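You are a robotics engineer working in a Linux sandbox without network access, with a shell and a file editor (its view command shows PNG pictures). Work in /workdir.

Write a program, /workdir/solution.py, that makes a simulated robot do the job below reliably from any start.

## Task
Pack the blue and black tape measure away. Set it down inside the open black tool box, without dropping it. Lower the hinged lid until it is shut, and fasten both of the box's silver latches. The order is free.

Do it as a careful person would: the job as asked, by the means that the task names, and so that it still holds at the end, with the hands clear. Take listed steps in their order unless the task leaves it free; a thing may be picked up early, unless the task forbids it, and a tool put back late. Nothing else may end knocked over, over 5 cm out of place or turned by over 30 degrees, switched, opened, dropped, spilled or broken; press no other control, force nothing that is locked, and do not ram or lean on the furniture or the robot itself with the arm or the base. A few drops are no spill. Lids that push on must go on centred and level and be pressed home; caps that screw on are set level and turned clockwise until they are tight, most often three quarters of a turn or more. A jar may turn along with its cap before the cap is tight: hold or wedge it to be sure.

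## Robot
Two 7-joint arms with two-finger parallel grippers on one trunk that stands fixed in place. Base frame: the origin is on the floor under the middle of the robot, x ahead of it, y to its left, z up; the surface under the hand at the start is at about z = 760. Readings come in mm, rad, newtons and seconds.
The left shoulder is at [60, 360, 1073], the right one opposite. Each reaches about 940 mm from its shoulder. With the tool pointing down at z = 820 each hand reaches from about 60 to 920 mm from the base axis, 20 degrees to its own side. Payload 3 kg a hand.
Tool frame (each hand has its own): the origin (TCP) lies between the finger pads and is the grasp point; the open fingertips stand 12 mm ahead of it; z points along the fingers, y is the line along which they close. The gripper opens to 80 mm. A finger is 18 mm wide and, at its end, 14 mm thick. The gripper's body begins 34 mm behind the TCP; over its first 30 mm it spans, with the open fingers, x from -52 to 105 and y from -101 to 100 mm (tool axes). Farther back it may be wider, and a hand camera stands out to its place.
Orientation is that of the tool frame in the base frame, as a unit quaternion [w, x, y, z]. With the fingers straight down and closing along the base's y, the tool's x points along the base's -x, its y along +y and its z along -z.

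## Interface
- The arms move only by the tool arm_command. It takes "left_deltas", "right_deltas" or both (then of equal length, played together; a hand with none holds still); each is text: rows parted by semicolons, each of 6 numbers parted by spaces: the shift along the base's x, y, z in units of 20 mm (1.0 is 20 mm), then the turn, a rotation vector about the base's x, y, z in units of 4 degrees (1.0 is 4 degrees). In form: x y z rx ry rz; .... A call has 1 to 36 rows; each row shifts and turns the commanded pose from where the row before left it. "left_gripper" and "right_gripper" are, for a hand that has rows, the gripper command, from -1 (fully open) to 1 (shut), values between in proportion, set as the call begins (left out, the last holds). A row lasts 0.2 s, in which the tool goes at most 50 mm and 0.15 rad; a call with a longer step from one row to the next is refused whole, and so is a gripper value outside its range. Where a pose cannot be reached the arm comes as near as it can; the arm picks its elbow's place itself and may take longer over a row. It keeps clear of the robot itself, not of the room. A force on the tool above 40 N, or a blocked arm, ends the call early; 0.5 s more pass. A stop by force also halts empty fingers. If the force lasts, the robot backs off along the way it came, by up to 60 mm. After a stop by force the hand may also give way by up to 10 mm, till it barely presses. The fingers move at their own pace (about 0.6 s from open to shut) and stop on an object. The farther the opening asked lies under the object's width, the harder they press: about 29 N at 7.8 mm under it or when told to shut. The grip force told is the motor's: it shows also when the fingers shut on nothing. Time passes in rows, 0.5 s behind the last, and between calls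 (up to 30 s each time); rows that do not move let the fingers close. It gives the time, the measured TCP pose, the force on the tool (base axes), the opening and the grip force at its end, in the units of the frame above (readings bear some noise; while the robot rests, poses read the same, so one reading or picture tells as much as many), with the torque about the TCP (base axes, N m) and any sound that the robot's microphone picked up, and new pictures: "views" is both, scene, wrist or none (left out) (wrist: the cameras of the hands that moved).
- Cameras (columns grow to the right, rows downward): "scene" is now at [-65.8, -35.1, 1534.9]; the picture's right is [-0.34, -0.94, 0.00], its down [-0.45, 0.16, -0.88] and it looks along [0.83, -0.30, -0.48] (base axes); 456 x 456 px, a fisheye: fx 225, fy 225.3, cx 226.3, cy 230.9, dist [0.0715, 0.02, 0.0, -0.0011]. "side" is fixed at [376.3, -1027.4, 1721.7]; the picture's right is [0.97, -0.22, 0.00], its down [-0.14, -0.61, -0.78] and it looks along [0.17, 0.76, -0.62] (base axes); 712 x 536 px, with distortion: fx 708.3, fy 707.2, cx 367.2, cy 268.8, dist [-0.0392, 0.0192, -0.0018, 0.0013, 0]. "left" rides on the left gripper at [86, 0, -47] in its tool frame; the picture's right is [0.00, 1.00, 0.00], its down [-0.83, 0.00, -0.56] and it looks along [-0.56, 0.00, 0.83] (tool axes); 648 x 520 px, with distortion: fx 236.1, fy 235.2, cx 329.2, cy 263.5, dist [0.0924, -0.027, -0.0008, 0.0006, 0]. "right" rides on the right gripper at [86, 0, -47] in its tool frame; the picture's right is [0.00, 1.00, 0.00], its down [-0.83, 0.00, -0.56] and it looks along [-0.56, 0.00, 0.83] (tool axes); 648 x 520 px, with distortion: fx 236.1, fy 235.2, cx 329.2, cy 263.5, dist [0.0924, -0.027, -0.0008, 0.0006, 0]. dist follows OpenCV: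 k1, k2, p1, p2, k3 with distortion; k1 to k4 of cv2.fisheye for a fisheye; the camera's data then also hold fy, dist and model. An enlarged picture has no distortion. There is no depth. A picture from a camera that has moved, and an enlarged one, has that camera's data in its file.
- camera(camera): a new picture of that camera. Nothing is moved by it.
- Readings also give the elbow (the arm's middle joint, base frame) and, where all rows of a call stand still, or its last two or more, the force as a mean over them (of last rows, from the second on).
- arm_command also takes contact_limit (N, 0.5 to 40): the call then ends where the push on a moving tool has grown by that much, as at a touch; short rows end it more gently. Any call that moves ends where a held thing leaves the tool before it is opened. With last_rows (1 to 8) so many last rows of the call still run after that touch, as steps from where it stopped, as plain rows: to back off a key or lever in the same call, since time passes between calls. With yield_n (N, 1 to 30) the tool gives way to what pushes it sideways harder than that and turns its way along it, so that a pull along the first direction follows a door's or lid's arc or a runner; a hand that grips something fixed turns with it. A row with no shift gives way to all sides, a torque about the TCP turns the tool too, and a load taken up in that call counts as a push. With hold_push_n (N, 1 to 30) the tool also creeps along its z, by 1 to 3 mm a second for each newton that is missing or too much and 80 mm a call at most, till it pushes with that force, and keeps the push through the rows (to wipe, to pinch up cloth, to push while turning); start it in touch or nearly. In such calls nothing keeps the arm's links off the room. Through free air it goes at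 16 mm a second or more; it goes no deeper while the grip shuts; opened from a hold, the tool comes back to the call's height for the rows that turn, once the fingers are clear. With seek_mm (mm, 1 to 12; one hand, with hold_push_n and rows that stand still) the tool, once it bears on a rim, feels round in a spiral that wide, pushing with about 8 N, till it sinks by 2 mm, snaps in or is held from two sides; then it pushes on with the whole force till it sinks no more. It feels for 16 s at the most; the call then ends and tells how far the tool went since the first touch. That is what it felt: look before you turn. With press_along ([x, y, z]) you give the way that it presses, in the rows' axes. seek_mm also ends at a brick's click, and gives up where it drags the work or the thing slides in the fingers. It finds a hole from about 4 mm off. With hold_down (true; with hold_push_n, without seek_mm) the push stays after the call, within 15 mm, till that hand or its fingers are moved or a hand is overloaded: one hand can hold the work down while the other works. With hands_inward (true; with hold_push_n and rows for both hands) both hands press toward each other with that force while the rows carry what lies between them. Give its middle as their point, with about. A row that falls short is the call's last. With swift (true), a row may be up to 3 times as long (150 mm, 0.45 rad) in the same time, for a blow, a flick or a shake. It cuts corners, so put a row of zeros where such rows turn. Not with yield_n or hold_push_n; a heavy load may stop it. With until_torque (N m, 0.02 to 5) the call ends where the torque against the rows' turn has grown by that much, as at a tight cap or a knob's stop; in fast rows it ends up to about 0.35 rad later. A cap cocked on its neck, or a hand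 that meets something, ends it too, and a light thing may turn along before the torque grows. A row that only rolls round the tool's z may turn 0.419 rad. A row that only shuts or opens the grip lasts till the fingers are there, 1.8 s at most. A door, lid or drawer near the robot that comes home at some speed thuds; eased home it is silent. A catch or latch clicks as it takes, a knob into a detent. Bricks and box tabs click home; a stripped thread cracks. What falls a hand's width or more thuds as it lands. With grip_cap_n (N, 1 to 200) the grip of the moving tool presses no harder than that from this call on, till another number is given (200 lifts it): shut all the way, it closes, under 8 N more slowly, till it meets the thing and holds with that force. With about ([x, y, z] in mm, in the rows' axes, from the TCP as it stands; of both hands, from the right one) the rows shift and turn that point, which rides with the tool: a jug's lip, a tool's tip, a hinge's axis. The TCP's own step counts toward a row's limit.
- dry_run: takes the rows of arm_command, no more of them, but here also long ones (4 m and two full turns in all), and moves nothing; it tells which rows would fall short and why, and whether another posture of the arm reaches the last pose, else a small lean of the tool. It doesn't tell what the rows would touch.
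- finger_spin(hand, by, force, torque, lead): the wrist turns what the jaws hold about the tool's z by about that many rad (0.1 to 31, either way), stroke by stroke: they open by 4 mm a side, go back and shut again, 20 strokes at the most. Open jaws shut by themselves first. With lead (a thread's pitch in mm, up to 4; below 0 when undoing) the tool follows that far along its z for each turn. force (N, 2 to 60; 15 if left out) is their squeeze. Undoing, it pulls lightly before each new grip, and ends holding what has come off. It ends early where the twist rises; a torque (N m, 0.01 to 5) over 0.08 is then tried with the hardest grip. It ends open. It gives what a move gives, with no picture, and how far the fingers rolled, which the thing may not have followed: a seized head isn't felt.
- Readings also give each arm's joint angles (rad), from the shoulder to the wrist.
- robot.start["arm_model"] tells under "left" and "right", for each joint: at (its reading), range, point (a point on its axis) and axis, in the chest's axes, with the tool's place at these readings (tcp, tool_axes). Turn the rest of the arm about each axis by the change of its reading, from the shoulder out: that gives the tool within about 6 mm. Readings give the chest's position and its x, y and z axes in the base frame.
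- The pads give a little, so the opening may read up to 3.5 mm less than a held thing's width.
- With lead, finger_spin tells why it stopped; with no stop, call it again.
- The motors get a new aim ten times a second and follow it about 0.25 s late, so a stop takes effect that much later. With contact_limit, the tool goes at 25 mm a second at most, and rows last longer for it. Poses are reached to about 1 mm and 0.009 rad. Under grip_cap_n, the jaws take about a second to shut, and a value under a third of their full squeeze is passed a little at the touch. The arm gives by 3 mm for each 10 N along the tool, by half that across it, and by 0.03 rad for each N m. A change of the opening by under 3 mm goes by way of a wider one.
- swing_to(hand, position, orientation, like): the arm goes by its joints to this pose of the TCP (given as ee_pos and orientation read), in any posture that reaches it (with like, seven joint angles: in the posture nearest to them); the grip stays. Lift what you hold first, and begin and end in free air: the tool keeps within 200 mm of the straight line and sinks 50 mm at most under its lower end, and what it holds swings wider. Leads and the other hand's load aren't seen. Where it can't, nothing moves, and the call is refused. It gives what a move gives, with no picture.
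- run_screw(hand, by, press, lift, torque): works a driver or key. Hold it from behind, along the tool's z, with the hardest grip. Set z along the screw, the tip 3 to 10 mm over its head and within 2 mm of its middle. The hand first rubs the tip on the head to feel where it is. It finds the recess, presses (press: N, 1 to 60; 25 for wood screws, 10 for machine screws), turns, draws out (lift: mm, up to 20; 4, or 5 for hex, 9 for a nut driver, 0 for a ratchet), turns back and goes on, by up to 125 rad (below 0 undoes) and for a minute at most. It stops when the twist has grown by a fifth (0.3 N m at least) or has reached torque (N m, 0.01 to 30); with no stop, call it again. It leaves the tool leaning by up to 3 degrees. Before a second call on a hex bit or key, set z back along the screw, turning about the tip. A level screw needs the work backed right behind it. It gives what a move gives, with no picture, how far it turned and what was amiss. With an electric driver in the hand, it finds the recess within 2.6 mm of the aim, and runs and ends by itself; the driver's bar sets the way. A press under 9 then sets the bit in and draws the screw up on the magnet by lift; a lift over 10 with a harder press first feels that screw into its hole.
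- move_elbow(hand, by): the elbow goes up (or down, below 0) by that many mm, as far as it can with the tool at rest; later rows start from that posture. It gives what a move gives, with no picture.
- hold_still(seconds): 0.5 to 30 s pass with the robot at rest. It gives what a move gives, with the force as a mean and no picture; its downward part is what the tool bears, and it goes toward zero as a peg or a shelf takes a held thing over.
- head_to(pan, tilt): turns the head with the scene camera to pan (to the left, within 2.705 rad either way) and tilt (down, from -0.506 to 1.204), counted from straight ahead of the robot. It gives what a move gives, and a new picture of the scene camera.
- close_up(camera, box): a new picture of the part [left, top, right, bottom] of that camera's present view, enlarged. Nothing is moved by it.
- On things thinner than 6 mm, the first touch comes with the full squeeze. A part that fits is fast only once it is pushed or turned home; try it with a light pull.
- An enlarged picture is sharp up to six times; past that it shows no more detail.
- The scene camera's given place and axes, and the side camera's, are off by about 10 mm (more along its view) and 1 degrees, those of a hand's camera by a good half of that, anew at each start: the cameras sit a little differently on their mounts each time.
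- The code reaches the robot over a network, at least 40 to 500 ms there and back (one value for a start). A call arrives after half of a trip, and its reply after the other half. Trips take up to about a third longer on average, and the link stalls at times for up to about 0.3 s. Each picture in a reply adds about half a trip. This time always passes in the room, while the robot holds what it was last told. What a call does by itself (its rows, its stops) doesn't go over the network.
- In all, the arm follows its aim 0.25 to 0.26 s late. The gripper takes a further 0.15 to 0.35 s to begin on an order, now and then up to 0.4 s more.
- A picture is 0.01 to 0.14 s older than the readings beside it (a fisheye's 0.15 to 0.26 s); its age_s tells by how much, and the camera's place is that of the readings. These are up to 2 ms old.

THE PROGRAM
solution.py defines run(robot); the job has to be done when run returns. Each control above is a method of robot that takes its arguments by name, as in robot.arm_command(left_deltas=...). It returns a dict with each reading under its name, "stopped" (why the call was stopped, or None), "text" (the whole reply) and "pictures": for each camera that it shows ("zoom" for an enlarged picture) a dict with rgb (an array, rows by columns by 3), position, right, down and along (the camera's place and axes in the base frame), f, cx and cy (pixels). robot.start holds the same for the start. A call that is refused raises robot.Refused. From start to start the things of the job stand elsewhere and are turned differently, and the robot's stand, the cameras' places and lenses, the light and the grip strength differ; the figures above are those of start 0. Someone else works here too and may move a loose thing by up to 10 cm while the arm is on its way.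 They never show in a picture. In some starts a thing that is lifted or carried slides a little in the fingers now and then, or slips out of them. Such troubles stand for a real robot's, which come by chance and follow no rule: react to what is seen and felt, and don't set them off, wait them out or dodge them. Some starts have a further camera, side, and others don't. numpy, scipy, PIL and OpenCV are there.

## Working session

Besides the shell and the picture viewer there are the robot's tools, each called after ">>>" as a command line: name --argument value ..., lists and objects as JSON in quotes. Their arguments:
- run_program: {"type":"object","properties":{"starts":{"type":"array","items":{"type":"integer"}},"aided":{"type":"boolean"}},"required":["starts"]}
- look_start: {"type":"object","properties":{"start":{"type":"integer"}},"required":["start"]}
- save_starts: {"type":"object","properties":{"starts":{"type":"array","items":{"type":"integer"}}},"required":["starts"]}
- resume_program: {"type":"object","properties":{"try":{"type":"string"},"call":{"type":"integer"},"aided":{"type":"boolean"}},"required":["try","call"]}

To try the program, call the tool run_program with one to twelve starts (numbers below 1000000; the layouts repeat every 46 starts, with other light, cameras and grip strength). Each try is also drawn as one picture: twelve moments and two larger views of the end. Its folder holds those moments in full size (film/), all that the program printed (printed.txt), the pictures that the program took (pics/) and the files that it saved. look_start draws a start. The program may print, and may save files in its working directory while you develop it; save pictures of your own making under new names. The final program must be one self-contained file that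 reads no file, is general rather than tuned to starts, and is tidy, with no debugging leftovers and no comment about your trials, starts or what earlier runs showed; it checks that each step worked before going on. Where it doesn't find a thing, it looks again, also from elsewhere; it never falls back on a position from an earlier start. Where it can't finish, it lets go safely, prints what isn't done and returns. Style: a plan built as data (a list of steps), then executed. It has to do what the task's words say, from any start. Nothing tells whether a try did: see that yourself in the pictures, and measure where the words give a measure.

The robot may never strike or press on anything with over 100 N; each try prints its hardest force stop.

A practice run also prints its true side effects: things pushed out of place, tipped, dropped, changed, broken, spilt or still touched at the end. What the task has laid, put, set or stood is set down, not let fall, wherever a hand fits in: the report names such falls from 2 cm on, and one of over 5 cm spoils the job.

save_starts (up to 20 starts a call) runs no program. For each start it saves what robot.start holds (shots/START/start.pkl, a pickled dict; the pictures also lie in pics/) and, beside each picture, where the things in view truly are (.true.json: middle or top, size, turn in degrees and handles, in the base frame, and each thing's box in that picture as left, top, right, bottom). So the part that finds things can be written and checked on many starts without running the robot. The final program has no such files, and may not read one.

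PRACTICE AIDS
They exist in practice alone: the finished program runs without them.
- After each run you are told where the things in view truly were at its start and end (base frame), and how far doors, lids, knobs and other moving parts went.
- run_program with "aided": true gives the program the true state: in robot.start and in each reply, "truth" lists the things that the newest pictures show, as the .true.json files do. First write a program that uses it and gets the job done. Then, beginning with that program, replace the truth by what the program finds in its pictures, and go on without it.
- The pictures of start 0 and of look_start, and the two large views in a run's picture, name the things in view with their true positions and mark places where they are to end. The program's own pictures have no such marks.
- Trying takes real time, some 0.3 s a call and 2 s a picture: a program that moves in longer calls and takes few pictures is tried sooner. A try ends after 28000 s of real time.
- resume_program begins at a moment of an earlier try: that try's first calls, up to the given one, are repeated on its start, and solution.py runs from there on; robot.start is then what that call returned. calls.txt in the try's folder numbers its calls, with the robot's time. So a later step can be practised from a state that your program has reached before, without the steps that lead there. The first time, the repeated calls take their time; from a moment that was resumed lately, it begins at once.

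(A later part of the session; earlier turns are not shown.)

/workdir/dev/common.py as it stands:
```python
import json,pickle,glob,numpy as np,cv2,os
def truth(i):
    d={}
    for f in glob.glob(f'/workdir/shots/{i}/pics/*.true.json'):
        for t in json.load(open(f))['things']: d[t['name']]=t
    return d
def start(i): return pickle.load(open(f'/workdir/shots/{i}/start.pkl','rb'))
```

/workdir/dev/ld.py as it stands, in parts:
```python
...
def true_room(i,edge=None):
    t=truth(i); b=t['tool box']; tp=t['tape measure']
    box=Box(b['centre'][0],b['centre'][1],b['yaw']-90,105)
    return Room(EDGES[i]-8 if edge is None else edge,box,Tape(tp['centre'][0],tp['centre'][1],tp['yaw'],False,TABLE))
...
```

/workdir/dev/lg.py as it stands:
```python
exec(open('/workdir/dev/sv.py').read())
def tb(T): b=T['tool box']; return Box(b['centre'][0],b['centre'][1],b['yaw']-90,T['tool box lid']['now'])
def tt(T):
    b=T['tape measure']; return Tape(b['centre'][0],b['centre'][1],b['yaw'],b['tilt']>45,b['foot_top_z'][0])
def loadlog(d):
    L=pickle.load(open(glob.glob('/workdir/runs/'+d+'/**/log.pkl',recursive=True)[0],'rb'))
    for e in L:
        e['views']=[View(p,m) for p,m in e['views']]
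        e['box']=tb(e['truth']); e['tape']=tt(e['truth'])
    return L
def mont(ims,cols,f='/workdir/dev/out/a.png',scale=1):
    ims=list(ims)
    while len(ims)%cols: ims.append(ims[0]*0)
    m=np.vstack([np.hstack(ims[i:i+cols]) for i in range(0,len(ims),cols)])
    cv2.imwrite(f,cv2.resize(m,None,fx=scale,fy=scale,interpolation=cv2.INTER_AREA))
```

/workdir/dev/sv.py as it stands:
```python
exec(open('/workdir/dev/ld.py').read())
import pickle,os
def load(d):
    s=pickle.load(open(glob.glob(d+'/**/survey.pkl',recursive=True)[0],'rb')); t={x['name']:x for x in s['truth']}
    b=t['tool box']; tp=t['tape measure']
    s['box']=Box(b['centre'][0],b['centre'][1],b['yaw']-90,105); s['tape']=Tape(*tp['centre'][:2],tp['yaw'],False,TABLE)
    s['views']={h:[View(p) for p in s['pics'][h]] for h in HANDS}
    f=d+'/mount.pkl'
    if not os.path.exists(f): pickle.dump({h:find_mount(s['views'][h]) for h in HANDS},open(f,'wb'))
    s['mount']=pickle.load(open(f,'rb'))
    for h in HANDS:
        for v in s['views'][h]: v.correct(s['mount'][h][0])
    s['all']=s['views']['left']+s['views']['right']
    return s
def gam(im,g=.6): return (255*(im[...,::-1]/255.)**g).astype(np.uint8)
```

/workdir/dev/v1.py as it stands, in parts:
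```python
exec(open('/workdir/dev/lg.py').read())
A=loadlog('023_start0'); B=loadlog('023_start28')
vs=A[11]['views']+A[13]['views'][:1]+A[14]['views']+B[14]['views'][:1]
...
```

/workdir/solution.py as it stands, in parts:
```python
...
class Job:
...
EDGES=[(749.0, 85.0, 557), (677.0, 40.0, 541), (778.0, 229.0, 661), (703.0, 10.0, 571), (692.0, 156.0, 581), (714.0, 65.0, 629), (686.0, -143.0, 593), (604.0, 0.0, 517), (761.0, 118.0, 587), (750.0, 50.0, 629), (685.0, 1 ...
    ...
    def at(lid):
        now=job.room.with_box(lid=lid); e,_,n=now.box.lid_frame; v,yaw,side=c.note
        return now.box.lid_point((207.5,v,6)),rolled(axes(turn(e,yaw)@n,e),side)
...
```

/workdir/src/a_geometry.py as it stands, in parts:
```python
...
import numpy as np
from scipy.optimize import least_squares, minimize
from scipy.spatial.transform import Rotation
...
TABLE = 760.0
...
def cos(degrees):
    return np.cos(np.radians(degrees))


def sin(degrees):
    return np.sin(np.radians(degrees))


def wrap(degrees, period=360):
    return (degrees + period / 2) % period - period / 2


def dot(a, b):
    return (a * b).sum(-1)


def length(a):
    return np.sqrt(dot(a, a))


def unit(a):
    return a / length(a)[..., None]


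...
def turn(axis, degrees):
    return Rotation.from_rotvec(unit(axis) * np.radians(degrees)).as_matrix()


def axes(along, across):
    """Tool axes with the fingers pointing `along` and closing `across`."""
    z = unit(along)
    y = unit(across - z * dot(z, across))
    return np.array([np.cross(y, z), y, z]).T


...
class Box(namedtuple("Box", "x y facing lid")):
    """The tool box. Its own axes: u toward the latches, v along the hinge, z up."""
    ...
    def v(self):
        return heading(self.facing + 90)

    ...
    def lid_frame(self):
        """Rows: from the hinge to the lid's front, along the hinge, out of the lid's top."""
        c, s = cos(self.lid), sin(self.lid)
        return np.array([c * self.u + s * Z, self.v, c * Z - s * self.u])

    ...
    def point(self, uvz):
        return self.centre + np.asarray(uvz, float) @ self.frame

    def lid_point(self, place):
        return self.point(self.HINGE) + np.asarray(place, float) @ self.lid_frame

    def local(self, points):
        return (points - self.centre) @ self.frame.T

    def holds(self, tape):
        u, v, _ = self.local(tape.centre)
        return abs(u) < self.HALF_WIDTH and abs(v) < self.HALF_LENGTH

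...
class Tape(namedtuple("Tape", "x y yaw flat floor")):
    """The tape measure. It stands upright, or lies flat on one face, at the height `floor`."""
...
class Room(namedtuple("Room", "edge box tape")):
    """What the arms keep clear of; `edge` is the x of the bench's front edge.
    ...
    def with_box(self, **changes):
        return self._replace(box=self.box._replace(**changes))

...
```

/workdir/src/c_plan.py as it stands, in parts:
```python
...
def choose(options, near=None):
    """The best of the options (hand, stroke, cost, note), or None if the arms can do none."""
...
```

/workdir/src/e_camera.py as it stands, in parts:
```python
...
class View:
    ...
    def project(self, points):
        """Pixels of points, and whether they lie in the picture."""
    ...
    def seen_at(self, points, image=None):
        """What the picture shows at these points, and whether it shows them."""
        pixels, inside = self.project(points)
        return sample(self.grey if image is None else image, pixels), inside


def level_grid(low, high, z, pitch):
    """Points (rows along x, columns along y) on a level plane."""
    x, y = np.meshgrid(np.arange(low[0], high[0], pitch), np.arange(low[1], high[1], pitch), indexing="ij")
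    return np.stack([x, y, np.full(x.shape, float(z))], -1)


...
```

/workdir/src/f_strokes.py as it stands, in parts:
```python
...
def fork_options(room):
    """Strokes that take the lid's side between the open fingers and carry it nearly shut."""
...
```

>>> resume_program --try "runs/023_start0" --call 87 --aided true

```text
start 0: the program ran to its end; ended at 193 s after 22 calls; force stops 0; side effects: none; picture: runs/025_start0/film.png
truly, at the start (base frame, mm): tape measure middle [712.0, -370.0, 793.0], turned 82.0 degrees; tool box middle [749.0, 85.0, 821.0], turned -88.0 degrees; tool box lid middle [924.0, 90.0, 978.0], turned to 105.0 degrees (shut 0.0, open 105.0); left tool box latch middle [611.0, 194.0, 855.0], turned to 90.0 degrees (shut 0.0, open 90.0); right tool box latch middle [617.0, -30.0, 855.0], turned to 90.0 degrees (shut 0.0, open 90.0)
truly, at the end (base frame, mm): tape measure middle [783.0, 20.0, 797.0], turned 32.0 degrees; tool box middle [748.0, 86.0, 821.0], turned -89.0 degrees; tool box lid middle [923.0, 89.0, 978.0], turned to 105.0 degrees (shut 0.0, open 105.0); left tool box latch middle [612.0, 196.0, 855.0], turned to 90.0 degrees (shut 0.0, open 90.0); right tool box latch middle [615.0, -28.0, 855.0], turned to 90.0 degrees (shut 0.0, open 90.0); angle bracket middle [918.0, 170.0, 787.0], turned -87.0 degrees; channel bracket middle [920.0, 310.0, 775.0], turned -93.0 degrees; sanding block middle [1000.0, 55.0, 775.0], turned -2.0 degrees; gauge slider middle [1058.0, -104.0, 918.0], slid to 1.9 (shut 0.0, open 98.0); angle bracket middle [1048.0, 310.0, 787.0], turned -88.0 degrees
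truly, parts that move: tool box lid turns from 0 (shut) to 105 (open) degrees: 105 at the start, 59.3 to 105 on the way, 105 at the end; left tool box latch turns from 0 (shut) to 90 (open) degrees: 90 at the start, 89.9 to 90 on the way, 90 at the end; right tool box latch turns from 0 (shut) to 90 (open) degrees: 90 at the start, 90 to 90 on the way, 90 at the end; gauge slider slides from 0 (shut) to 98 (open) mm: 0.8 at the start, 0.8 to 1.9 on the way, 1.9 at the end
box 749,85,-178 lid 105.0 L90.0 R90.0 tape [783.0, 21.0, 797.0] 32.0/1
left 99.72257706739079 (-62, 30, 1) (7, 53, 0.23)
   157 arm l [ 862.9  121.2 1093.8] F[-0.2 -0.7  1.2] op 30.6 cl=  
   160 arm l [ 910.4  153.4 1081.7] F[ 0.2 -0.7 -0.5] op 30.6 cl=6  
   162 arm l [ 910.4  153.4 1083.7] F[ 1.3 -0.4  4.2] op 5.4 cl=  
   167 arm l [ 773.8  149.6 1075.4] F[-4.1  4.9  1.2] op 5.4 cl=  
   169 arm l [ 772.7  149.5 1075.2] F[-0.3 -0.4  0.4] op 19.8 cl=  
66 box 750,85,-179 lid 63.4 L90.0 R90.0 tape [783.0, 20.0, 797.0] 32.0/1
   175 arm l [ 771.8  149.3 1074.7] F[-3.3  1.2  0.4] op 4.2 cl=  
   177 arm l [ 760.4  149.1 1068.9] F[-5.5  4.2  0.9] op 4.4 cl=  
   178 arm l [ 760.4  148.7 1068.4] F[-0.9  0.1  0.7] op 20.0 cl=  
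62 box 750,85,-179 lid 59.5 L90.0 R90.0 tape [783.0, 20.0, 797.0] 32.0/1
   184 arm l [ 759.5  148.6 1068.6] F[-3.7  0.7 -0.3] op 4.1 cl=  
   187 arm l [ 804.4  149.7 1085.4] F[-2.9  2.7  1.6] op 4.9 cl=  
   189 arm l [ 804.7  149.4 1085. ] F[ 0.  -0.2  0. ] op 20.3 cl=  
75 box 748,86,-179 lid 105.0 L90.0 R90.0 tape [783.0, 20.0, 797.0] 32.0/1
```

```bash
cd /workdir; cat > dev/p2.py <<'E'
exec(open('/workdir/dev/ld.py').read())
for i in map(int,sys.argv[1:]):
    room=true_room(i)._replace(tape=None); b=room.box
    if abs(b.facing)<90: continue
    o=[]; t=time.time()
    for x in (b.x,room.edge+110,room.edge+80,room.edge+50):
        if x>b.x: o.append('-'); continue
        c=choose(fork_options(room.with_box(x=x)))
        o.append(f"{x:.0f}:{c.hand[0]}{c.score:.0f}{c.dbg}" if c else f"{x:.0f}:no")
        if c and c.score>130: break
    print(i,room.edge,tuple(b)[:3],*o,f'{time.time()-t:.0f}s',flush=True)
E
python3 dev/p2.py $(seq 0 2 45) > /tmp/a.txt & python3 dev/p2.py $(seq 1 2 45) > /tmp/b.txt; wait; sort -n /tmp/a.txt /tmp/b.txt
```

```text
0 549 (749.0, 85.0, -178.0) 749:no 659:l135(12, 60, 0.4) 10s
2 653 (778.0, 229.0, -188.0) 778:no 763:no 733:r108(12, 60, 0.19) 703:r130(12, 60, 0.33) 13s
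4 573 (692.0, 156.0, -171.0) 692:l135(12, 60, 0.4) 8s
5 621 (714.0, 65.0, -182.0) 714:r120(12, 60, 0.28) - 701:r129(12, 60, 0.32) 671:r136(12, 60, 0.4) 22s
6 585 (686.0, -143.0, -161.0) 686:l140(12, 60, 0.4) 9s
8 579 (761.0, 118.0, -183.0) 761:no 689:r135(12, 60, 0.4) 6s
9 621 (750.0, 50.0, -180.0) 750:no 731:no 701:r121(12, 60, 0.29) 671:r135(12, 60, 0.4) 19s
11 571 (700.0, 0.0, -180.0) 700:no 681:r130(12, 60, 0.4) 651:r136(12, 60, 0.4) 23s
13 565 (684.0, 64.0, -162.0) 684:l141(12, 60, 0.4) 11s
16 569 (690.0, 114.0, -190.0) 690:r140(12, 60, 0.4) 8s
17 647 (740.0, 19.0, -181.0) 740:no - 727:r104(12, 60, 0.16) 697:r129(12, 60, 0.31) 12s
19 571 (706.0, 93.0, -176.0) 706:l113(12, 60, 0.18) 681:l134(12, 58, 0.4) 9s
20 519 (614.0, 155.0, -172.0) 614:l141(12, 60, 0.4) 12s
22 611 (781.0, 43.0, -183.0) 781:no 721:r121(12, 60, 0.28) 691:r136(12, 60, 0.4) 13s
24 625 (768.0, 151.0, -168.0) 768:l115(12, 60, 0.26) 735:l134(12, 60, 0.4) 7s
25 613 (803.0, 289.0, -185.0) 803:no 723:no 693:r106(12, 60, 0.16) 663:r126(12, 60, 0.28) 11s
32 583 (725.0, 178.0, -193.0) 725:r135(12, 60, 0.33) 8s
34 569 (700.0, 50.0, -180.0) 700:no 679:r129(12, 60, 0.4) 649:l135(12, 60, 0.4) 21s
35 569 (650.0, -3.0, -179.0) 650:r136(12, 60, 0.4) 14s
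36 579 (657.0, 191.0, -182.0) 657:r135(12, 60, 0.4) 9s
37 635 (790.0, 52.0, -183.0) 790:no 745:r95(12, 60, 0.09) 715:r125(12, 60, 0.26) 685:r135(12, 60, 0.4) 15s
39 609 (726.0, -3.0, -193.0) 726:r141(12, 60, 0.4) 8s
42 637 (777.0, 37.0, -185.0) 777:no 747:r110(12, 60, 0.21) 717:r132(12, 60, 0.35) 9s
43 609 (718.0, 35.0, -171.0) 718:l135(12, 60, 0.4) 7s
45 573 (705.0, -37.0, -185.0) 705:r131(12, 60, 0.4) 4s
```

```bash
cd /workdir; cat > dev/v2.py <<'E'
exec(open('/workdir/dev/lg.py').read())
A=loadlog('023_start0'); B=loadlog('023_start28')
def rect(v,box,f,a,b,px=.5):
    aa,bb=np.meshgrid(np.arange(*a,px),np.arange(*b,px)[::-1])
    im,ins=v.seen_at(box.point(np.stack(f(aa,bb),-1)),v.rgb)
    im=gam(im*ins[...,None],.5).copy()
    for x in range(int(np.ceil(a[0]/20))*20,a[1],20):
        c=int((x-a[0])/px); im[:6,c]=(0,255,255); im[-6:,c]=(0,255,255)
        if x%40==0: cv2.putText(im,str(x),(c-10,18),0,.35,(0,255,255))
    for y in range(int(np.ceil(b[0]/20))*20,b[1],20):
        r=min(int((b[1]-y)/px),im.shape[0]-1); im[r,:6]=(0,255,255); im[r,-6:]=(0,255,255); cv2.putText(im,str(y),(8,r+3),0,.35,(0,255,255))
    return im
top=lambda a,b:(-b,a,0*a+938)
fr=lambda a,b:(0*a+108,a,b)
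ims=[rect(A[11]['views'][0],A[11]['box'],top,(-230,230),(-130,130)),rect(A[14]['views'][0],A[14]['box'],top,(-230,230),(-130,130)),
 rect(B[15]['views'][0],B[15]['box'],fr,(-230,230),(730,990)),rect(B[14]['views'][0],B[14]['box'],fr,(-230,230),(730,990))]
mont(ims,2)
E
python3 dev/v2.py
```

```text
(no output)
```

View /workdir/dev/out/a.png

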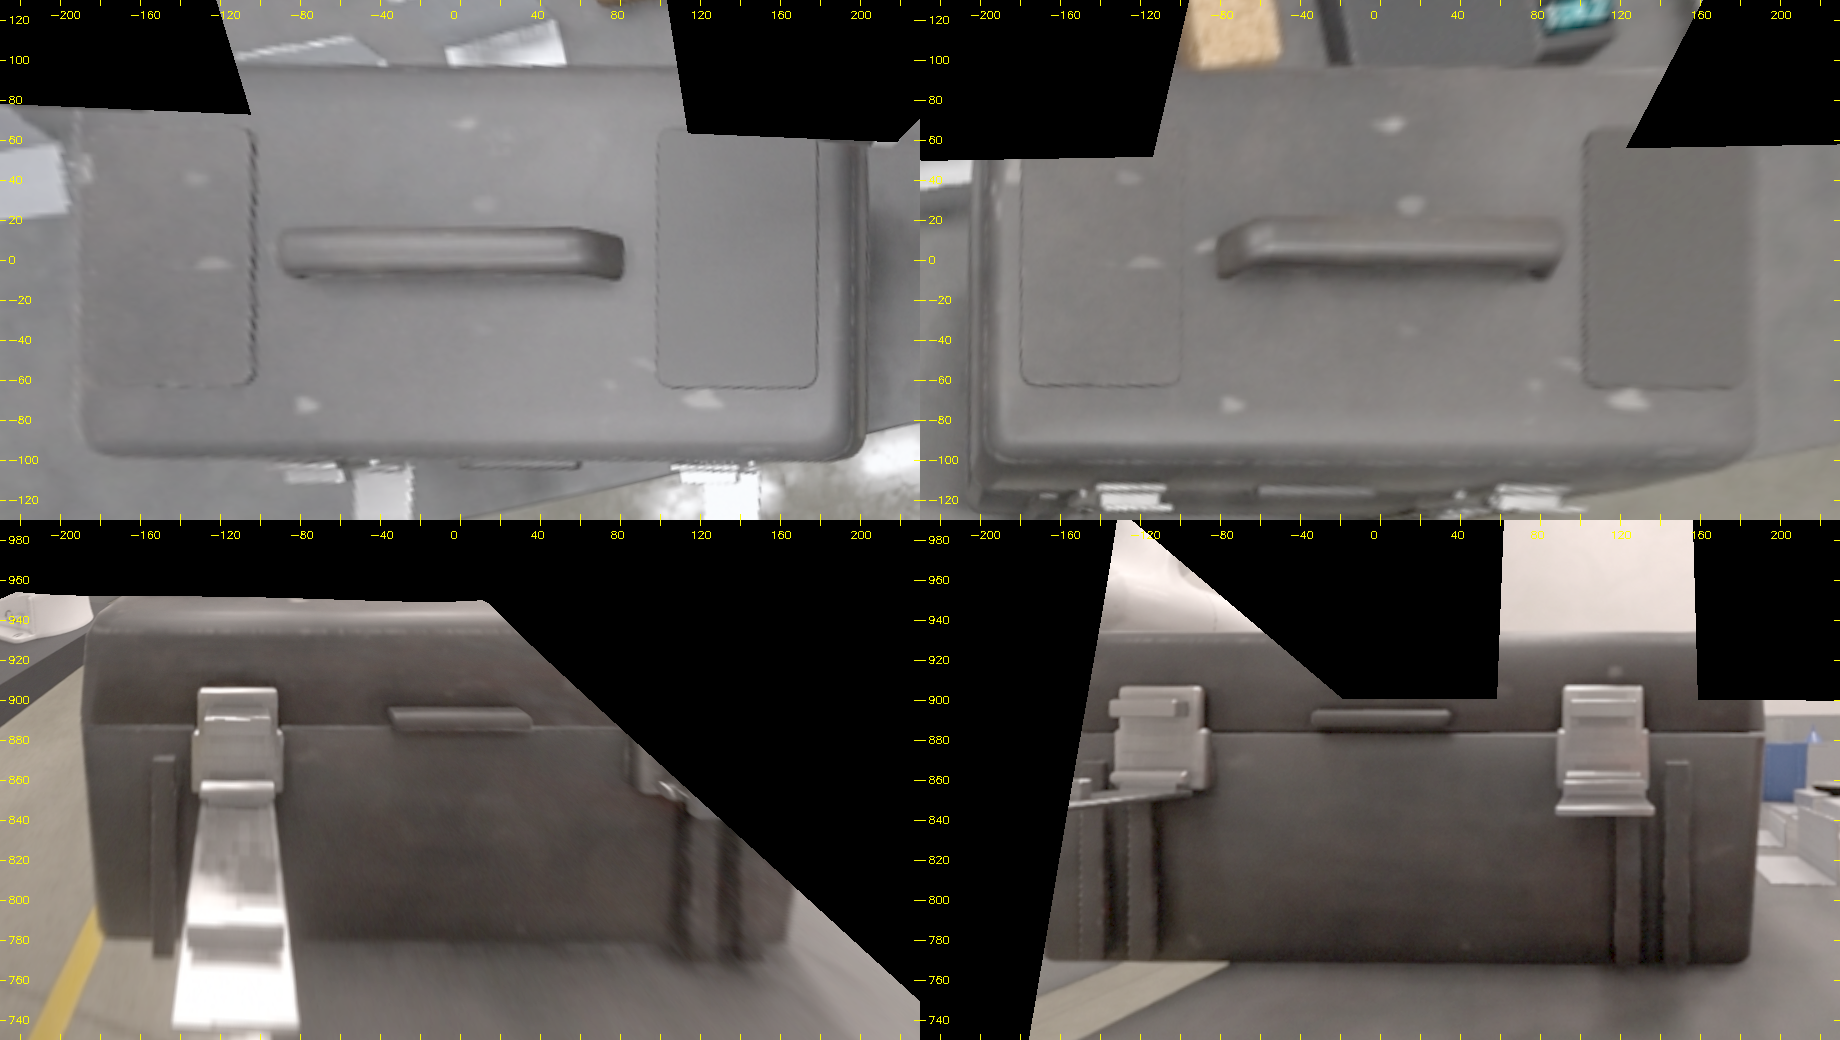

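```bash
cd /workdir; cat > src/g_box_vision.py <<'E'
# ---------------------------------------------------------------- finding the box

def outline(low, high, corner, spacing):
    """Points and directions (2, n, 3) along a flat rectangle and its mirror image, corners left out."""
    low, high = np.array(low, float), np.array(high, float)
    sides = []
    for k, base in product(np.flatnonzero(high - low), (low, high)):
        places = np.linspace(low[k] + corner, high[k] - corner, int((high[k] - low[k] - 2 * corner) / spacing) + 2)
        along = np.eye(3)[k]
        sides += [(base + (place - base[k]) * along, along) for place in places]
    sides += [(p * (1, -1, 1), along) for p, along in sides if low[1] > 0]
    return np.array(sides).swapaxes(0, 1)


RIM, FLOOR, TOP = (102, 198, 882), (92, 188, 768), (96, 191, 936)
BODY_LINES = [outline((-u, -v, z), (u, v, z), 14, 8) for u, v, z in (RIM, FLOOR, (94, 191, 762))]
BODY_LINES += [outline((112, 94, 853), (168, 130, 853), 4, 4), outline((106, 90, 855), (106, 134, 884), 4, 5)]
LID_LINES = [outline((4, -197, 0), (208, 197, 0), 14, 8), outline((10, -191, 52), (202, 191, 52), 14, 8),
             outline((42, 100, 55), (170, 179, 55), 8, 8), outline((96, -60, 80), (116, 60, 80), 9, 6),
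             outline((211, 93, 0), (211, 132, 23), 3, 4)]
# Convex cores of the body and the lid as half spaces (normal, limit); they hide what lies behind them.
BODY_CORE = np.array([(1, 0, -.07, 37), (-1, 0, -.07, 37), (0, 1, -.06, 141), (0, -1, -.06, 141), (0, 0, 1, 878), (0, 0, -1, -700)])
LID_CORE = np.array([(1, 0, .1, 204), (-1, 0, .1, -8), (0, 1, .1, 193), (0, -1, .1, 193), (0, 0, 1, 49), (0, 0, -1, -3)])


def crosses(points, eye, core):
    """Whether the lines of sight from points to an eye pass through a convex body."""
    here, there = points @ core[:, :3].T - core[:, 3], core[:, :3] @ eye - core[:, 3]
    share = here / (here - there + 1e-9)
    return np.where(here > there, share, 0).max(-1).clip(0) < np.where(here < there, share, 1).min(-1).clip(None, 1)


def hidden(box, points, eye):
    """Whether the box hides points from an eye."""
    p, e, hinge = box.local(points), box.local(eye), box.point(box.HINGE)
    inside = (np.abs(p[..., :2]) < np.add(FLOOR[:2], 1)).all(-1) & (p[..., 2] > FLOOR[2] - 2) & (p[..., 2] < RIM[2] - 8)
    at_rim = p + (e - p) * ((RIM[2] - p[..., 2]) / (e[2] - p[..., 2] + 1e-9))[..., None]
    by_body = np.where(inside, (np.abs(at_rim[..., :2]) > np.subtract(RIM[:2], 7)).any(-1), crosses(p, e, BODY_CORE))
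    return by_body | crosses((points - hinge) @ box.lid_frame.T, box.lid_frame @ (eye - hinge), LID_CORE)


def box_lines(box):
    body, lid = np.concatenate(BODY_LINES, 1), np.concatenate(LID_LINES, 1)
    return (np.concatenate([box.point(body[0]), box.lid_point(lid[0])]),
            np.concatenate([body[1] @ box.frame, lid[1] @ box.lid_frame]))


def edge_field(grey):
    """Thin edges as unit vectors at twice the angle of their normal; faint ones count less."""
    image = cv2.GaussianBlur(np.log(np.float32(grey) + 20), (0, 0), 0.8)
    dx, dy = (cv2.Sobel(image, -1, *order) * 1000 for order in ((1, 0), (0, 1)))
    power = dx * dx + dy * dy
    noise = np.sqrt(np.percentile(power[power > 0], 30))
    thin = cv2.Canny(np.int16(dx), np.int16(dy), noise, noise, L2gradient=True) > 0
    return np.dstack([dx * dx - dy * dy, 2 * dx * dy]) * np.float32(thin / (power + (3.5 * noise) ** 2))[..., None]


def blurred(field, width):
    return cv2.GaussianBlur(field, (0, 0), width) * np.float32(2.5 * width)


class BoxFit:
    """Tells how well the edges in some views agree with a pose of the box."""

    WIDTHS = (4.0, 2.0, 1.0)

    def __init__(self, views):
        self.views = views
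        self.fields = [{width: blurred(field, width) for width in self.WIDTHS}
                       for field in (edge_field(view.grey) for view in views)]

    def sightings(self, box):
        """For each view: which line points it shows, and the field that a true edge would have there."""
        points, directions = box_lines(box)
        for view in self.views:
            pixels, inside = view.project(points)
            shown = np.flatnonzero(inside & ~hidden(box, points, view.eye))
            du, dv = unit(view.project(points[shown] + directions[shown])[0] - pixels[shown] + 1e-9).T
            yield shown, np.stack([dv * dv - du * du, -2 * du * dv], 1)

    def agreement(self, box, width, sightings=None):
        points = box_lines(box)[0]
        return np.concatenate([[0.0]] + [dot(view.seen_at(points[shown], fields[width])[0], wanted)
                                         for view, fields, (shown, wanted)
                                         in zip(self.views, self.fields, sightings or self.sightings(box)) if len(shown)])

    def score(self, box, width):
        return (self.agreement(box, width) - 0.1).sum()

    def refine(self, box, widths=WIDTHS):
        for width in widths:
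            sightings = list(self.sightings(box))
            simplex = np.array(box) + np.vstack([np.zeros(4), np.diag([2, 2, 0.6, 0.8])]) * width
            box = Box(*minimize(lambda pose: -self.agreement(Box(*pose), width, sightings).sum(), box, method="Nelder-Mead",
                                options={"initial_simplex": simplex, "xatol": 0.15 * width, "fatol": 1e9}).x)
        return box


def box_places(views, rectangles, low, high):
    """Poses (x, y, facing) in an area at which level rectangles match the views' edges best."""
    responses = 0
    facings = np.arange(0, 180, 3)
    for u, v, z in rectangles:
        grid = level_grid(np.subtract(low, 230), np.add(high, 230), z, 2.0)
        field = 0
        for view in views:
            plan, inside = view.seen_at(grid)
            field = field + edge_field(plan) * cv2.erode(np.float32(inside), np.ones((7, 7)))[..., None]
        field = blurred(field, 2.5)[::2, ::2]
        points, directions = outline((-u, -v, 0), (u, v, 0), 12, 2)
        maps = []
        for facing in facings:
            kernel = np.zeros((115, 115), np.float32)
            rows, columns, _ = np.int32(np.round(points @ turn(Z, facing).T / 4) + 57).T
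            np.add.at(kernel, (rows, columns), directions[:, 1] - directions[:, 0])
            maps.append(cv2.filter2D(field @ np.float32([-cos(2 * facing), sin(2 * facing)]), -1, kernel)[57:-57, 57:-57])
        responses = responses + np.array(maps)
    peaks = np.argwhere(responses == maximum_filter(responses, (5, 11, 11), mode=("wrap", "nearest", "nearest")))
    peaks = peaks[np.argsort(-responses[tuple(peaks.T)])[:5]]
    return [(*grid[2 * (row + 57), 2 * (column + 57), :2], facings[k]) for k, row, column in peaks]


def find_box(views, guess=None):
    """The box's pose, looked for near a guess or on the whole bench."""
    fit = BoxFit(views)
    low, high = (np.subtract(guess[:2], 150), np.add(guess[:2], 150)) if guess else ((480, -500), (1000, 600))
    places = box_places(views, (RIM, TOP if guess and guess.lid < 45 else FLOOR), low, high)
    poses = [(x, y, facing + flip) for x, y, facing in places for flip in (0, 180)] + ([guess[:3]] if guess else [])
    boxes = [max((Box(*pose, lid) for lid in range(0, 110, 5)), key=lambda box: fit.score(box, 4.0)) for pose in poses]
    boxes = sorted(boxes, key=lambda box: -fit.score(box, 4.0))[:3]
    box = max(map(fit.refine, boxes), key=lambda box: fit.score(box, 1.0))
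    return box, fit.agreement(box, 1.0).mean()


E
sed -i 's/^from scipy.optimize import least_squares, minimize/from scipy.ndimage import maximum_filter\nfrom scipy.optimize import least_squares, minimize/' src/a_geometry.py
cat > dev/v3.py <<'E'
exec(open('/workdir/dev/lg.py').read())
def err(b,t): return np.array([b.x-t.x,b.y-t.y,wrap(b.facing-t.facing),b.lid-t.lid])
for i in (49,53,62,67,71,81):
    s=load(f'/workdir/runs/021_start{i}'); t=time.time(); b,q=find_box(s['all']); print(i,err(b,s['box']),round(q,2),f'{time.time()-t:.1f}s')
for d in ('023_start0','023_start28'):
    for i,e in enumerate(loadlog(d)):
        if e['kind']=='box':
            g=e['args'][0]; g=g and Box(*g)
            t=time.time(); b,q=find_box(e['views'],g); print(d,i,e['who'],round(e['box'].lid),err(b,e['box']),round(q,2),f'{time.time()-t:.1f}s')
E
python3 dev/v3.py
cat > dev/v1.py <<'E'
exec(open('/workdir/dev/lg.py').read())
A=loadlog('023_start0'); B=loadlog('023_start28')
def crop(v,p,r=70):
    c=v.project(p)[0]; s=r/length(p-v.eye)*236*1.3
    M=np.array([[s/200,0,c[0]-s],[0,s/200,c[1]-s]])
    return gam(cv2.warpAffine(v.rgb,M,(400,400),flags=cv2.WARP_INVERSE_MAP|cv2.INTER_CUBIC))
ims=[crop(v,e['tape'].centre) for e in (A[2],A[5],B[4],B[7]) for v in e['views']]
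ims+=[crop(v,e['tape'].centre) for e in (A[1],) for v in e['views'][:4]]
for i in (49,53):
    s=load(f'/workdir/runs/021_start{i}'); ims+=[crop(v,s['tape'].centre) for v in s['all'][6:10]]
mont(ims,5,scale=.8)
E
python3 dev/v1.py
```

```text
49 [-0.21  0.44 -0.18  0.04] 0.58 14.8s
53 [0.29 0.7  0.25 0.1 ] 0.61 13.9s
62 [-0.64  0.86  0.6   0.21] 0.65 14.0s
67 [ 0.13 -1.37 -0.1  -0.44] 0.52 11.6s
71 [ 0.8  -0.56 -0.16 -0.46] 0.68 11.4s
81 [-0.75  0.36  0.14 -0.15] 0.63 10.6s
023_start0 0 survey 105 [ 0.39  0.14 -0.61  1.03] 0.66 10.6s
023_start0 3 box_was_moved 105 [-0.32  1.3  -0.51  6.86] 0.61 3.1s
023_start0 4 inspect 105 [-0.59  0.95 -0.4  -0.74] 0.79 2.9s
023_start0 6 box_was_moved 105 [-3.2  -0.92 -0.77  4.78] 0.59 3.0s
023_start0 7 inspect 105 [-0.52  1.12  0.23 -1.15] 0.71 3.1s
023_start0 8 box_was_moved 105 [-3.78  0.54 -0.33  3.58] 0.6 3.1s
023_start0 9 inspect 105 [-0.29  0.79  0.16 -1.01] 0.71 3.1s
023_start0 10 box_was_moved 105 [-0.5  -0.48 -0.38  0.64] 0.53 3.0s
023_start0 11 inspect 0 [-2.09  1.    0.04  1.45] 0.49 2.9s
023_start0 12 box_was_moved 0 [-0.65  0.49 -0.07  0.4 ] 0.52 3.0s
023_start0 13 box_was_moved 0 [-2.49  0.53  0.05  0.47] 0.45 3.2s
023_start0 14 inspect 0 [ 0.13  1.37 -0.53  0.73] 0.42 2.9s
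023_start0 15 box_was_moved 0 [  0.52   0.07 179.77   0.65] 0.57 2.8s
023_start0 16 inspect 0 [ 0.11 -0.28 -0.7   1.32] 0.47 2.9s
023_start28 0 survey 105 [-0.61 -1.59  0.57 -0.45] 0.56 9.3s
023_start28 2 box_was_moved 105 [ 0.23 -0.67  0.51 -0.76] 0.53 2.8s
023_start28 3 inspect 105 [-1.3  -0.49 -0.11 -0.37] 0.75 2.9s
023_start28 5 box_was_moved 105 [-1.72 -0.91 -0.21  0.08] 0.52 2.9s
023_start28 6 inspect 105 [-1.16 -0.68 -0.09 -0.07] 0.76 2.9s
023_start28 8 box_was_moved 105 [-1.58 -0.39 -0.01  0.01] 0.48 3.1s
023_start28 9 inspect 0 [-1.7  -1.43  0.93 -0.35] 0.55 2.9s
023_start28 10 box_was_moved 0 [  -0.74   -0.69 -178.84    0.66] 0.51 2.9s
023_start28 11 inspect 0 [-0.59  1.44 -0.27 -0.59] 0.59 3.1s
023_start28 12 box_was_moved 0 [ 1.23 -2.47 -0.54  0.09] 0.4 2.9s
023_start28 13 inspect 0 [-0.48  0.09 -0.15 -0.11] 0.62 2.9s
023_start28 14 box_was_moved 0 [ 0.76 -2.39 -0.65 -0.1 ] 0.55 2.9s
023_start28 15 box_was_moved 0 [ 0.7  -2.76  0.08 -0.23] 0.59 2.8s
023_start28 16 inspect 0 [  -1.53    1.75 -179.84    0.05] 0.59 2.9s
023_start28 17 box_was_moved 0 [-1.31 -2.78  0.2  -0.14] 0.43 2.8s
023_start28 18 inspect 0 [-2.26  1.44  0.19 -2.2 ] 0.52 2.9s
```

View /workdir/dev/out/a.png

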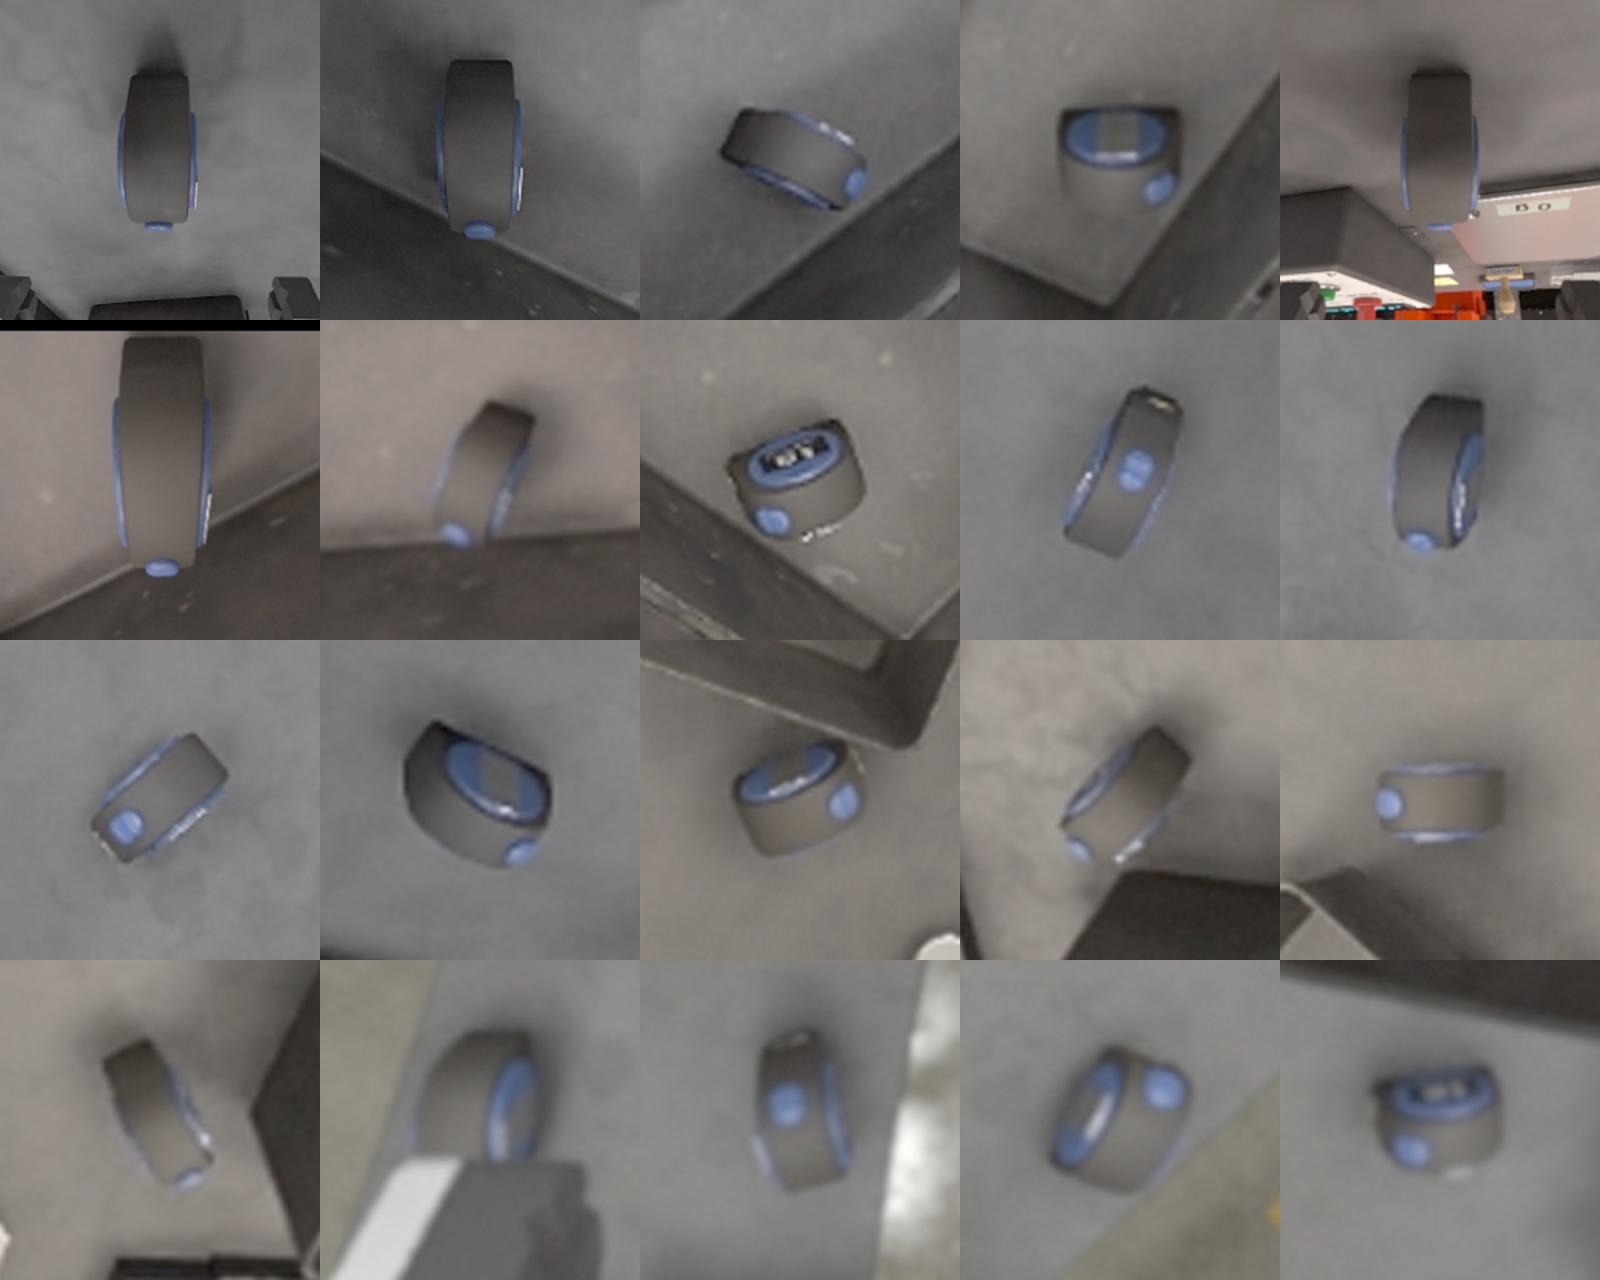

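```bash
cd /workdir; cat > src/h_tape_vision.py <<'E'
# ---------------------------------------------------------------- finding the tape measure

CASE_RADIUS, CASE_HALF, DISC_RADIUS, DISC_HALF = 32.0, 13.5, 25.0, 16.0
DISC_CENTRE, BUTTON = np.array([-2.0, 0.0, -1.0]), np.array([24.0, 0.0, 25.0])


def blue_patches():
    """Places, normals and areas of the tape measure's blue parts: a ring on each face and a button."""
    patches = []
    for side, angle in product((1, -1), range(0, 360, 10)):
        out = np.array([cos(angle), 0, sin(angle)])
        patches += [(DISC_CENTRE + r * out + side * DISC_HALF * Y, side * Y, r * 0.52) for r in (17.5, 20.5, 23.5)]
        patches.append((DISC_CENTRE + DISC_RADIUS * out + side * (DISC_HALF - 1.2) * Y, out, 11.0))
    outward = unit(BUTTON)
    for tilt, angle in product((20, 50, 80), range(0, 360, 30)):
        normal = turn(outward, angle) @ turn(Y, tilt) @ outward
        patches.append((BUTTON + 7 * normal - 4 * outward * cos(tilt), normal, 11.0 * sin(tilt)))
    return [np.array(column) for column in zip(*patches)]


PATCHES = blue_patches()


def bench_grid(room, z, pitch):
    return level_grid((room.edge, -700), (room.edge + 330, 620), z, pitch)


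def blueness(view, room):
    """From 0 for grey and all other colours to 1 for a full blue; the bench gives the white balance."""
    logs = np.log(cv2.GaussianBlur(np.float32(view.rgb), (0, 0), 0.7) + 8)
    bench, inside = view.seen_at(bench_grid(room, TABLE, 10.0), logs)
    bench = bench[inside] if inside.sum() > 50 else logs.reshape(-1, 3)
    logs -= np.median(bench - bench[:, 1:2], axis=0)
    return np.clip((logs[..., 2] - logs[..., :2].max(-1) - 0.04) / 0.3, 0, 1)


class TapeFit:
    """Tells how well the blue in some views agrees with a pose of the tape measure near a place."""

    def __init__(self, blues, box, place):
        self.box, self.views, self.total = box, [], 1e-6
        for view, blue in blues:
            pixel, inside = view.project(place)
            if inside and not hidden(box, place + 20 * Z, view.eye):
                scale = view.lens[0, 0] / dot(place - view.eye, view.axes[:, 2])
                window = cv2.circle(np.zeros_like(blue), np.int32(pixel).tolist(), int(60 * scale), 1, -1)
                self.total += (blue * window).sum() / scale
                self.views.append((view, scale, {width: cv2.GaussianBlur(blue, (0, 0), width * scale) for width in (4, 1)}))

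    def score(self, tape, width):
        """The overlap of the expected blue with the blue that is seen, from 0 to 1."""
        places, normals, areas = PATCHES
        R = turn(Z, tape.yaw) @ turn(X, 90 * tape.flat)
        points = tape.centre + places @ R.T
        overlap = expected = 0
        for view, scale, blues in self.views:
            sight = unit((view.eye - tape.centre) @ R - places)
            share = (np.sign(places[:, 1]) * CASE_HALF - places[:, 1]) / (sight[:, 1] + 1e-9)
            at_case = places + sight * share[:, None] - DISC_CENTRE
            covered = np.where(np.abs(places[:, 1]) > CASE_HALF, (share > 0) & (length(at_case[:, ::2]) < CASE_RADIUS),
                               dot(sight, unit(BUTTON)) < -0.25)
            blue, inside = view.seen_at(points, blues[width])
            weights = scale * areas * dot(normals, sight).clip(0) * (inside & ~covered)
            overlap, expected = overlap + weights @ blue, expected + weights.sum()
        return 2 * overlap / (expected + self.total)

    def refine(self, tape, width):
        simplex = np.array(tape[:3]) + np.vstack([np.zeros(3), np.diag([2, 2, 4])]) * width
        best = minimize(lambda pose: -self.score(Tape(*pose, *tape[3:]), width), tape[:3], method="Nelder-Mead",
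                        options={"initial_simplex": simplex, "xatol": 0.3 * width, "fatol": 1}).x
        return Tape(*best, *tape[3:])


def blue_spots(blues, room):
    """Places over the bench where the views agree on a small blue thing."""
    grid = bench_grid(room, TABLE + 38, 4.0)
    votes, voters = 0, 1
    for view, blue in blues:
        plan, inside = view.seen_at(grid, blue)
        inside &= ~hidden(room.box, grid, view.eye)
        plan *= inside
        spots = cv2.GaussianBlur(plan, (0, 0), 4.5) - cv2.GaussianBlur(plan, (0, 0), 12)
        votes, voters = votes + spots.clip(-1, 0.08), voters + inside
    votes = cv2.GaussianBlur(votes / np.sqrt(voters), (0, 0), 2)
    peaks = np.argwhere((votes == maximum_filter(votes, 17)) & (votes > 0.005))
    return [grid[tuple(peak)] for peak in sorted(peaks, key=lambda peak: -votes[tuple(peak)])[:5]]


def find_tape(views, room, guess=None):
    """The tape measure's pose, looked for near a guess or on the whole bench, in the box as well."""
    blues = [(view, blueness(view, room)) for view in views]
    found = []
    for place in [guess.centre] if guess else blue_spots(blues, room):
        fit = TapeFit(blues, room.box, place)
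        tape = Tape(place[0], place[1], 0, 0, TABLE)
        tape = tape._replace(floor=Box.FLOOR if room.box.holds(tape) else TABLE)
        tapes = [tape._replace(yaw=yaw, flat=flat) for flat in (0, 1, -1) for yaw in range(0, 360, 90 if flat else 30)]
        tapes = sorted((fit.refine(tape, 4) for tape in tapes), key=lambda tape: -fit.score(tape, 4))
        found += [(fit.score(tape, 1), tape) for tape in (fit.refine(tape, 1) for tape in tapes[:4])]
    return sorted(found,reverse=True)


E
cat > dev/v4.py <<'E'
exec(open('/workdir/dev/lg.py').read())
def err(b,t):
    d=(b.centre-t.centre)@turn(Z,t.yaw); return np.array([d[0],d[1],wrap(b.yaw-t.yaw),b.flat])
def show(name,views,room,g,truth):
    t=time.time(); f=find_tape(views,room,g); far=[s for s,x in f if length(x.centre-truth.centre)>40]
    print(name,len(views),err(f[0][1],truth),round(f[0][0],2),'far',np.round(far[:1],2),f'{time.time()-t:.1f}s')
for i in (49,53,62,67,71,81):
    s=load(f'/workdir/runs/021_start{i}'); show(i,s['all'],Room(EDGES[i%46]-8,s['box'],None),None,s['tape'])
for d in ('023_start0','023_start28'):
    for i,e in enumerate(loadlog(d)):
        if e['kind']=='tape':
            r,g=e['args']; show(d+e['who'],e['views'],Room(r[0],Box(*r[1]),None),g and Tape(*g),e['tape'])
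E
python3 dev/v4.py
```

```text
49 10 [989.31 627.58 -86.47   0.  ] 0.56 far [0.56] 16.6s
53 10 [-913.8   607.32   45.09    0.  ] 1.48 far [1.48] 17.4s
62 10 [ 52.04 586.32   3.46   0.  ] 0.52 far [0.52] 14.5s
67 10 [-233.57  -83.64  121.81    1.  ] 0.47 far [0.47] 15.8s
71 10 [-263.73 -996.68  -44.41    0.  ] 1.4 far [1.4] 16.8s
81 10 [  93.28 1242.96  -36.34    0.  ] 1.62 far [1.62] 15.4s
023_start0survey 10 [1149.29 -147.86   50.53    0.  ] 1.76 far [1.76] 16.6s
023_start0pack_tape 1 [ 1.46  2.   -0.75  0.  ] 0.41 far [] 0.5s
023_start0pack_tape 3 [-0.61  1.85 -2.04  0.  ] 0.45 far [] 1.1s
023_start28survey 10 [ 2.51 -0.73  0.77  0.  ] 0.48 far [0.47] 14.5s
023_start28pack_tape 1 [25.58  9.38 11.15  0.  ] 0.28 far [] 0.5s
023_start28pack_tape 3 [-0.13 -1.58  0.84  0.  ] 0.43 far [] 1.1s
```

```bash
cd /workdir; cat > dev/v5.py <<'E'
exec(open('/workdir/dev/lg.py').read())
A=loadlog('023_start0'); B=loadlog('023_start28')
def crop(v,room,tape,r=50):
    p=tape.centre; c=v.project(p)[0]; s=r/dot(p-v.eye,v.axes[:,2])*236*1.2
    M=np.array([[s/200,0,c[0]-s],[0,s/200,c[1]-s]])
    w=lambda im: cv2.warpAffine(im,M,(400,400),flags=cv2.WARP_INVERSE_MAP|cv2.INTER_CUBIC)
    a=gam(w(v.rgb)).copy(); b=np.dstack([np.uint8(w(blueness(v,room)).clip(0,1)*255)]*3).copy()
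    R=turn(Z,tape.yaw); pts=p+PATCHES[0]@R.T; f=dot(PATCHES[1]@R.T,v.eye-pts)>0
    for q in (v.project(pts[f])[0]-c+s)*200/s: cv2.circle(b,np.int32(q).tolist(),1,(0,0,255),-1)
    return [a,b]
ims=[]
for e,k in ((A[2],0),(A[5],0),(A[5],2),(B[4],0),(B[7],2),(A[1],0),(A[1],1),(A[1],3),(B[1],1)):
    r=e['args'][0]; ims+=crop(e['views'][k],Room(r[0],Box(*r[1]),None),e['tape'])
mont(ims,6,scale=.75)
E
python3 dev/v5.py
```

```text
(no output)
```

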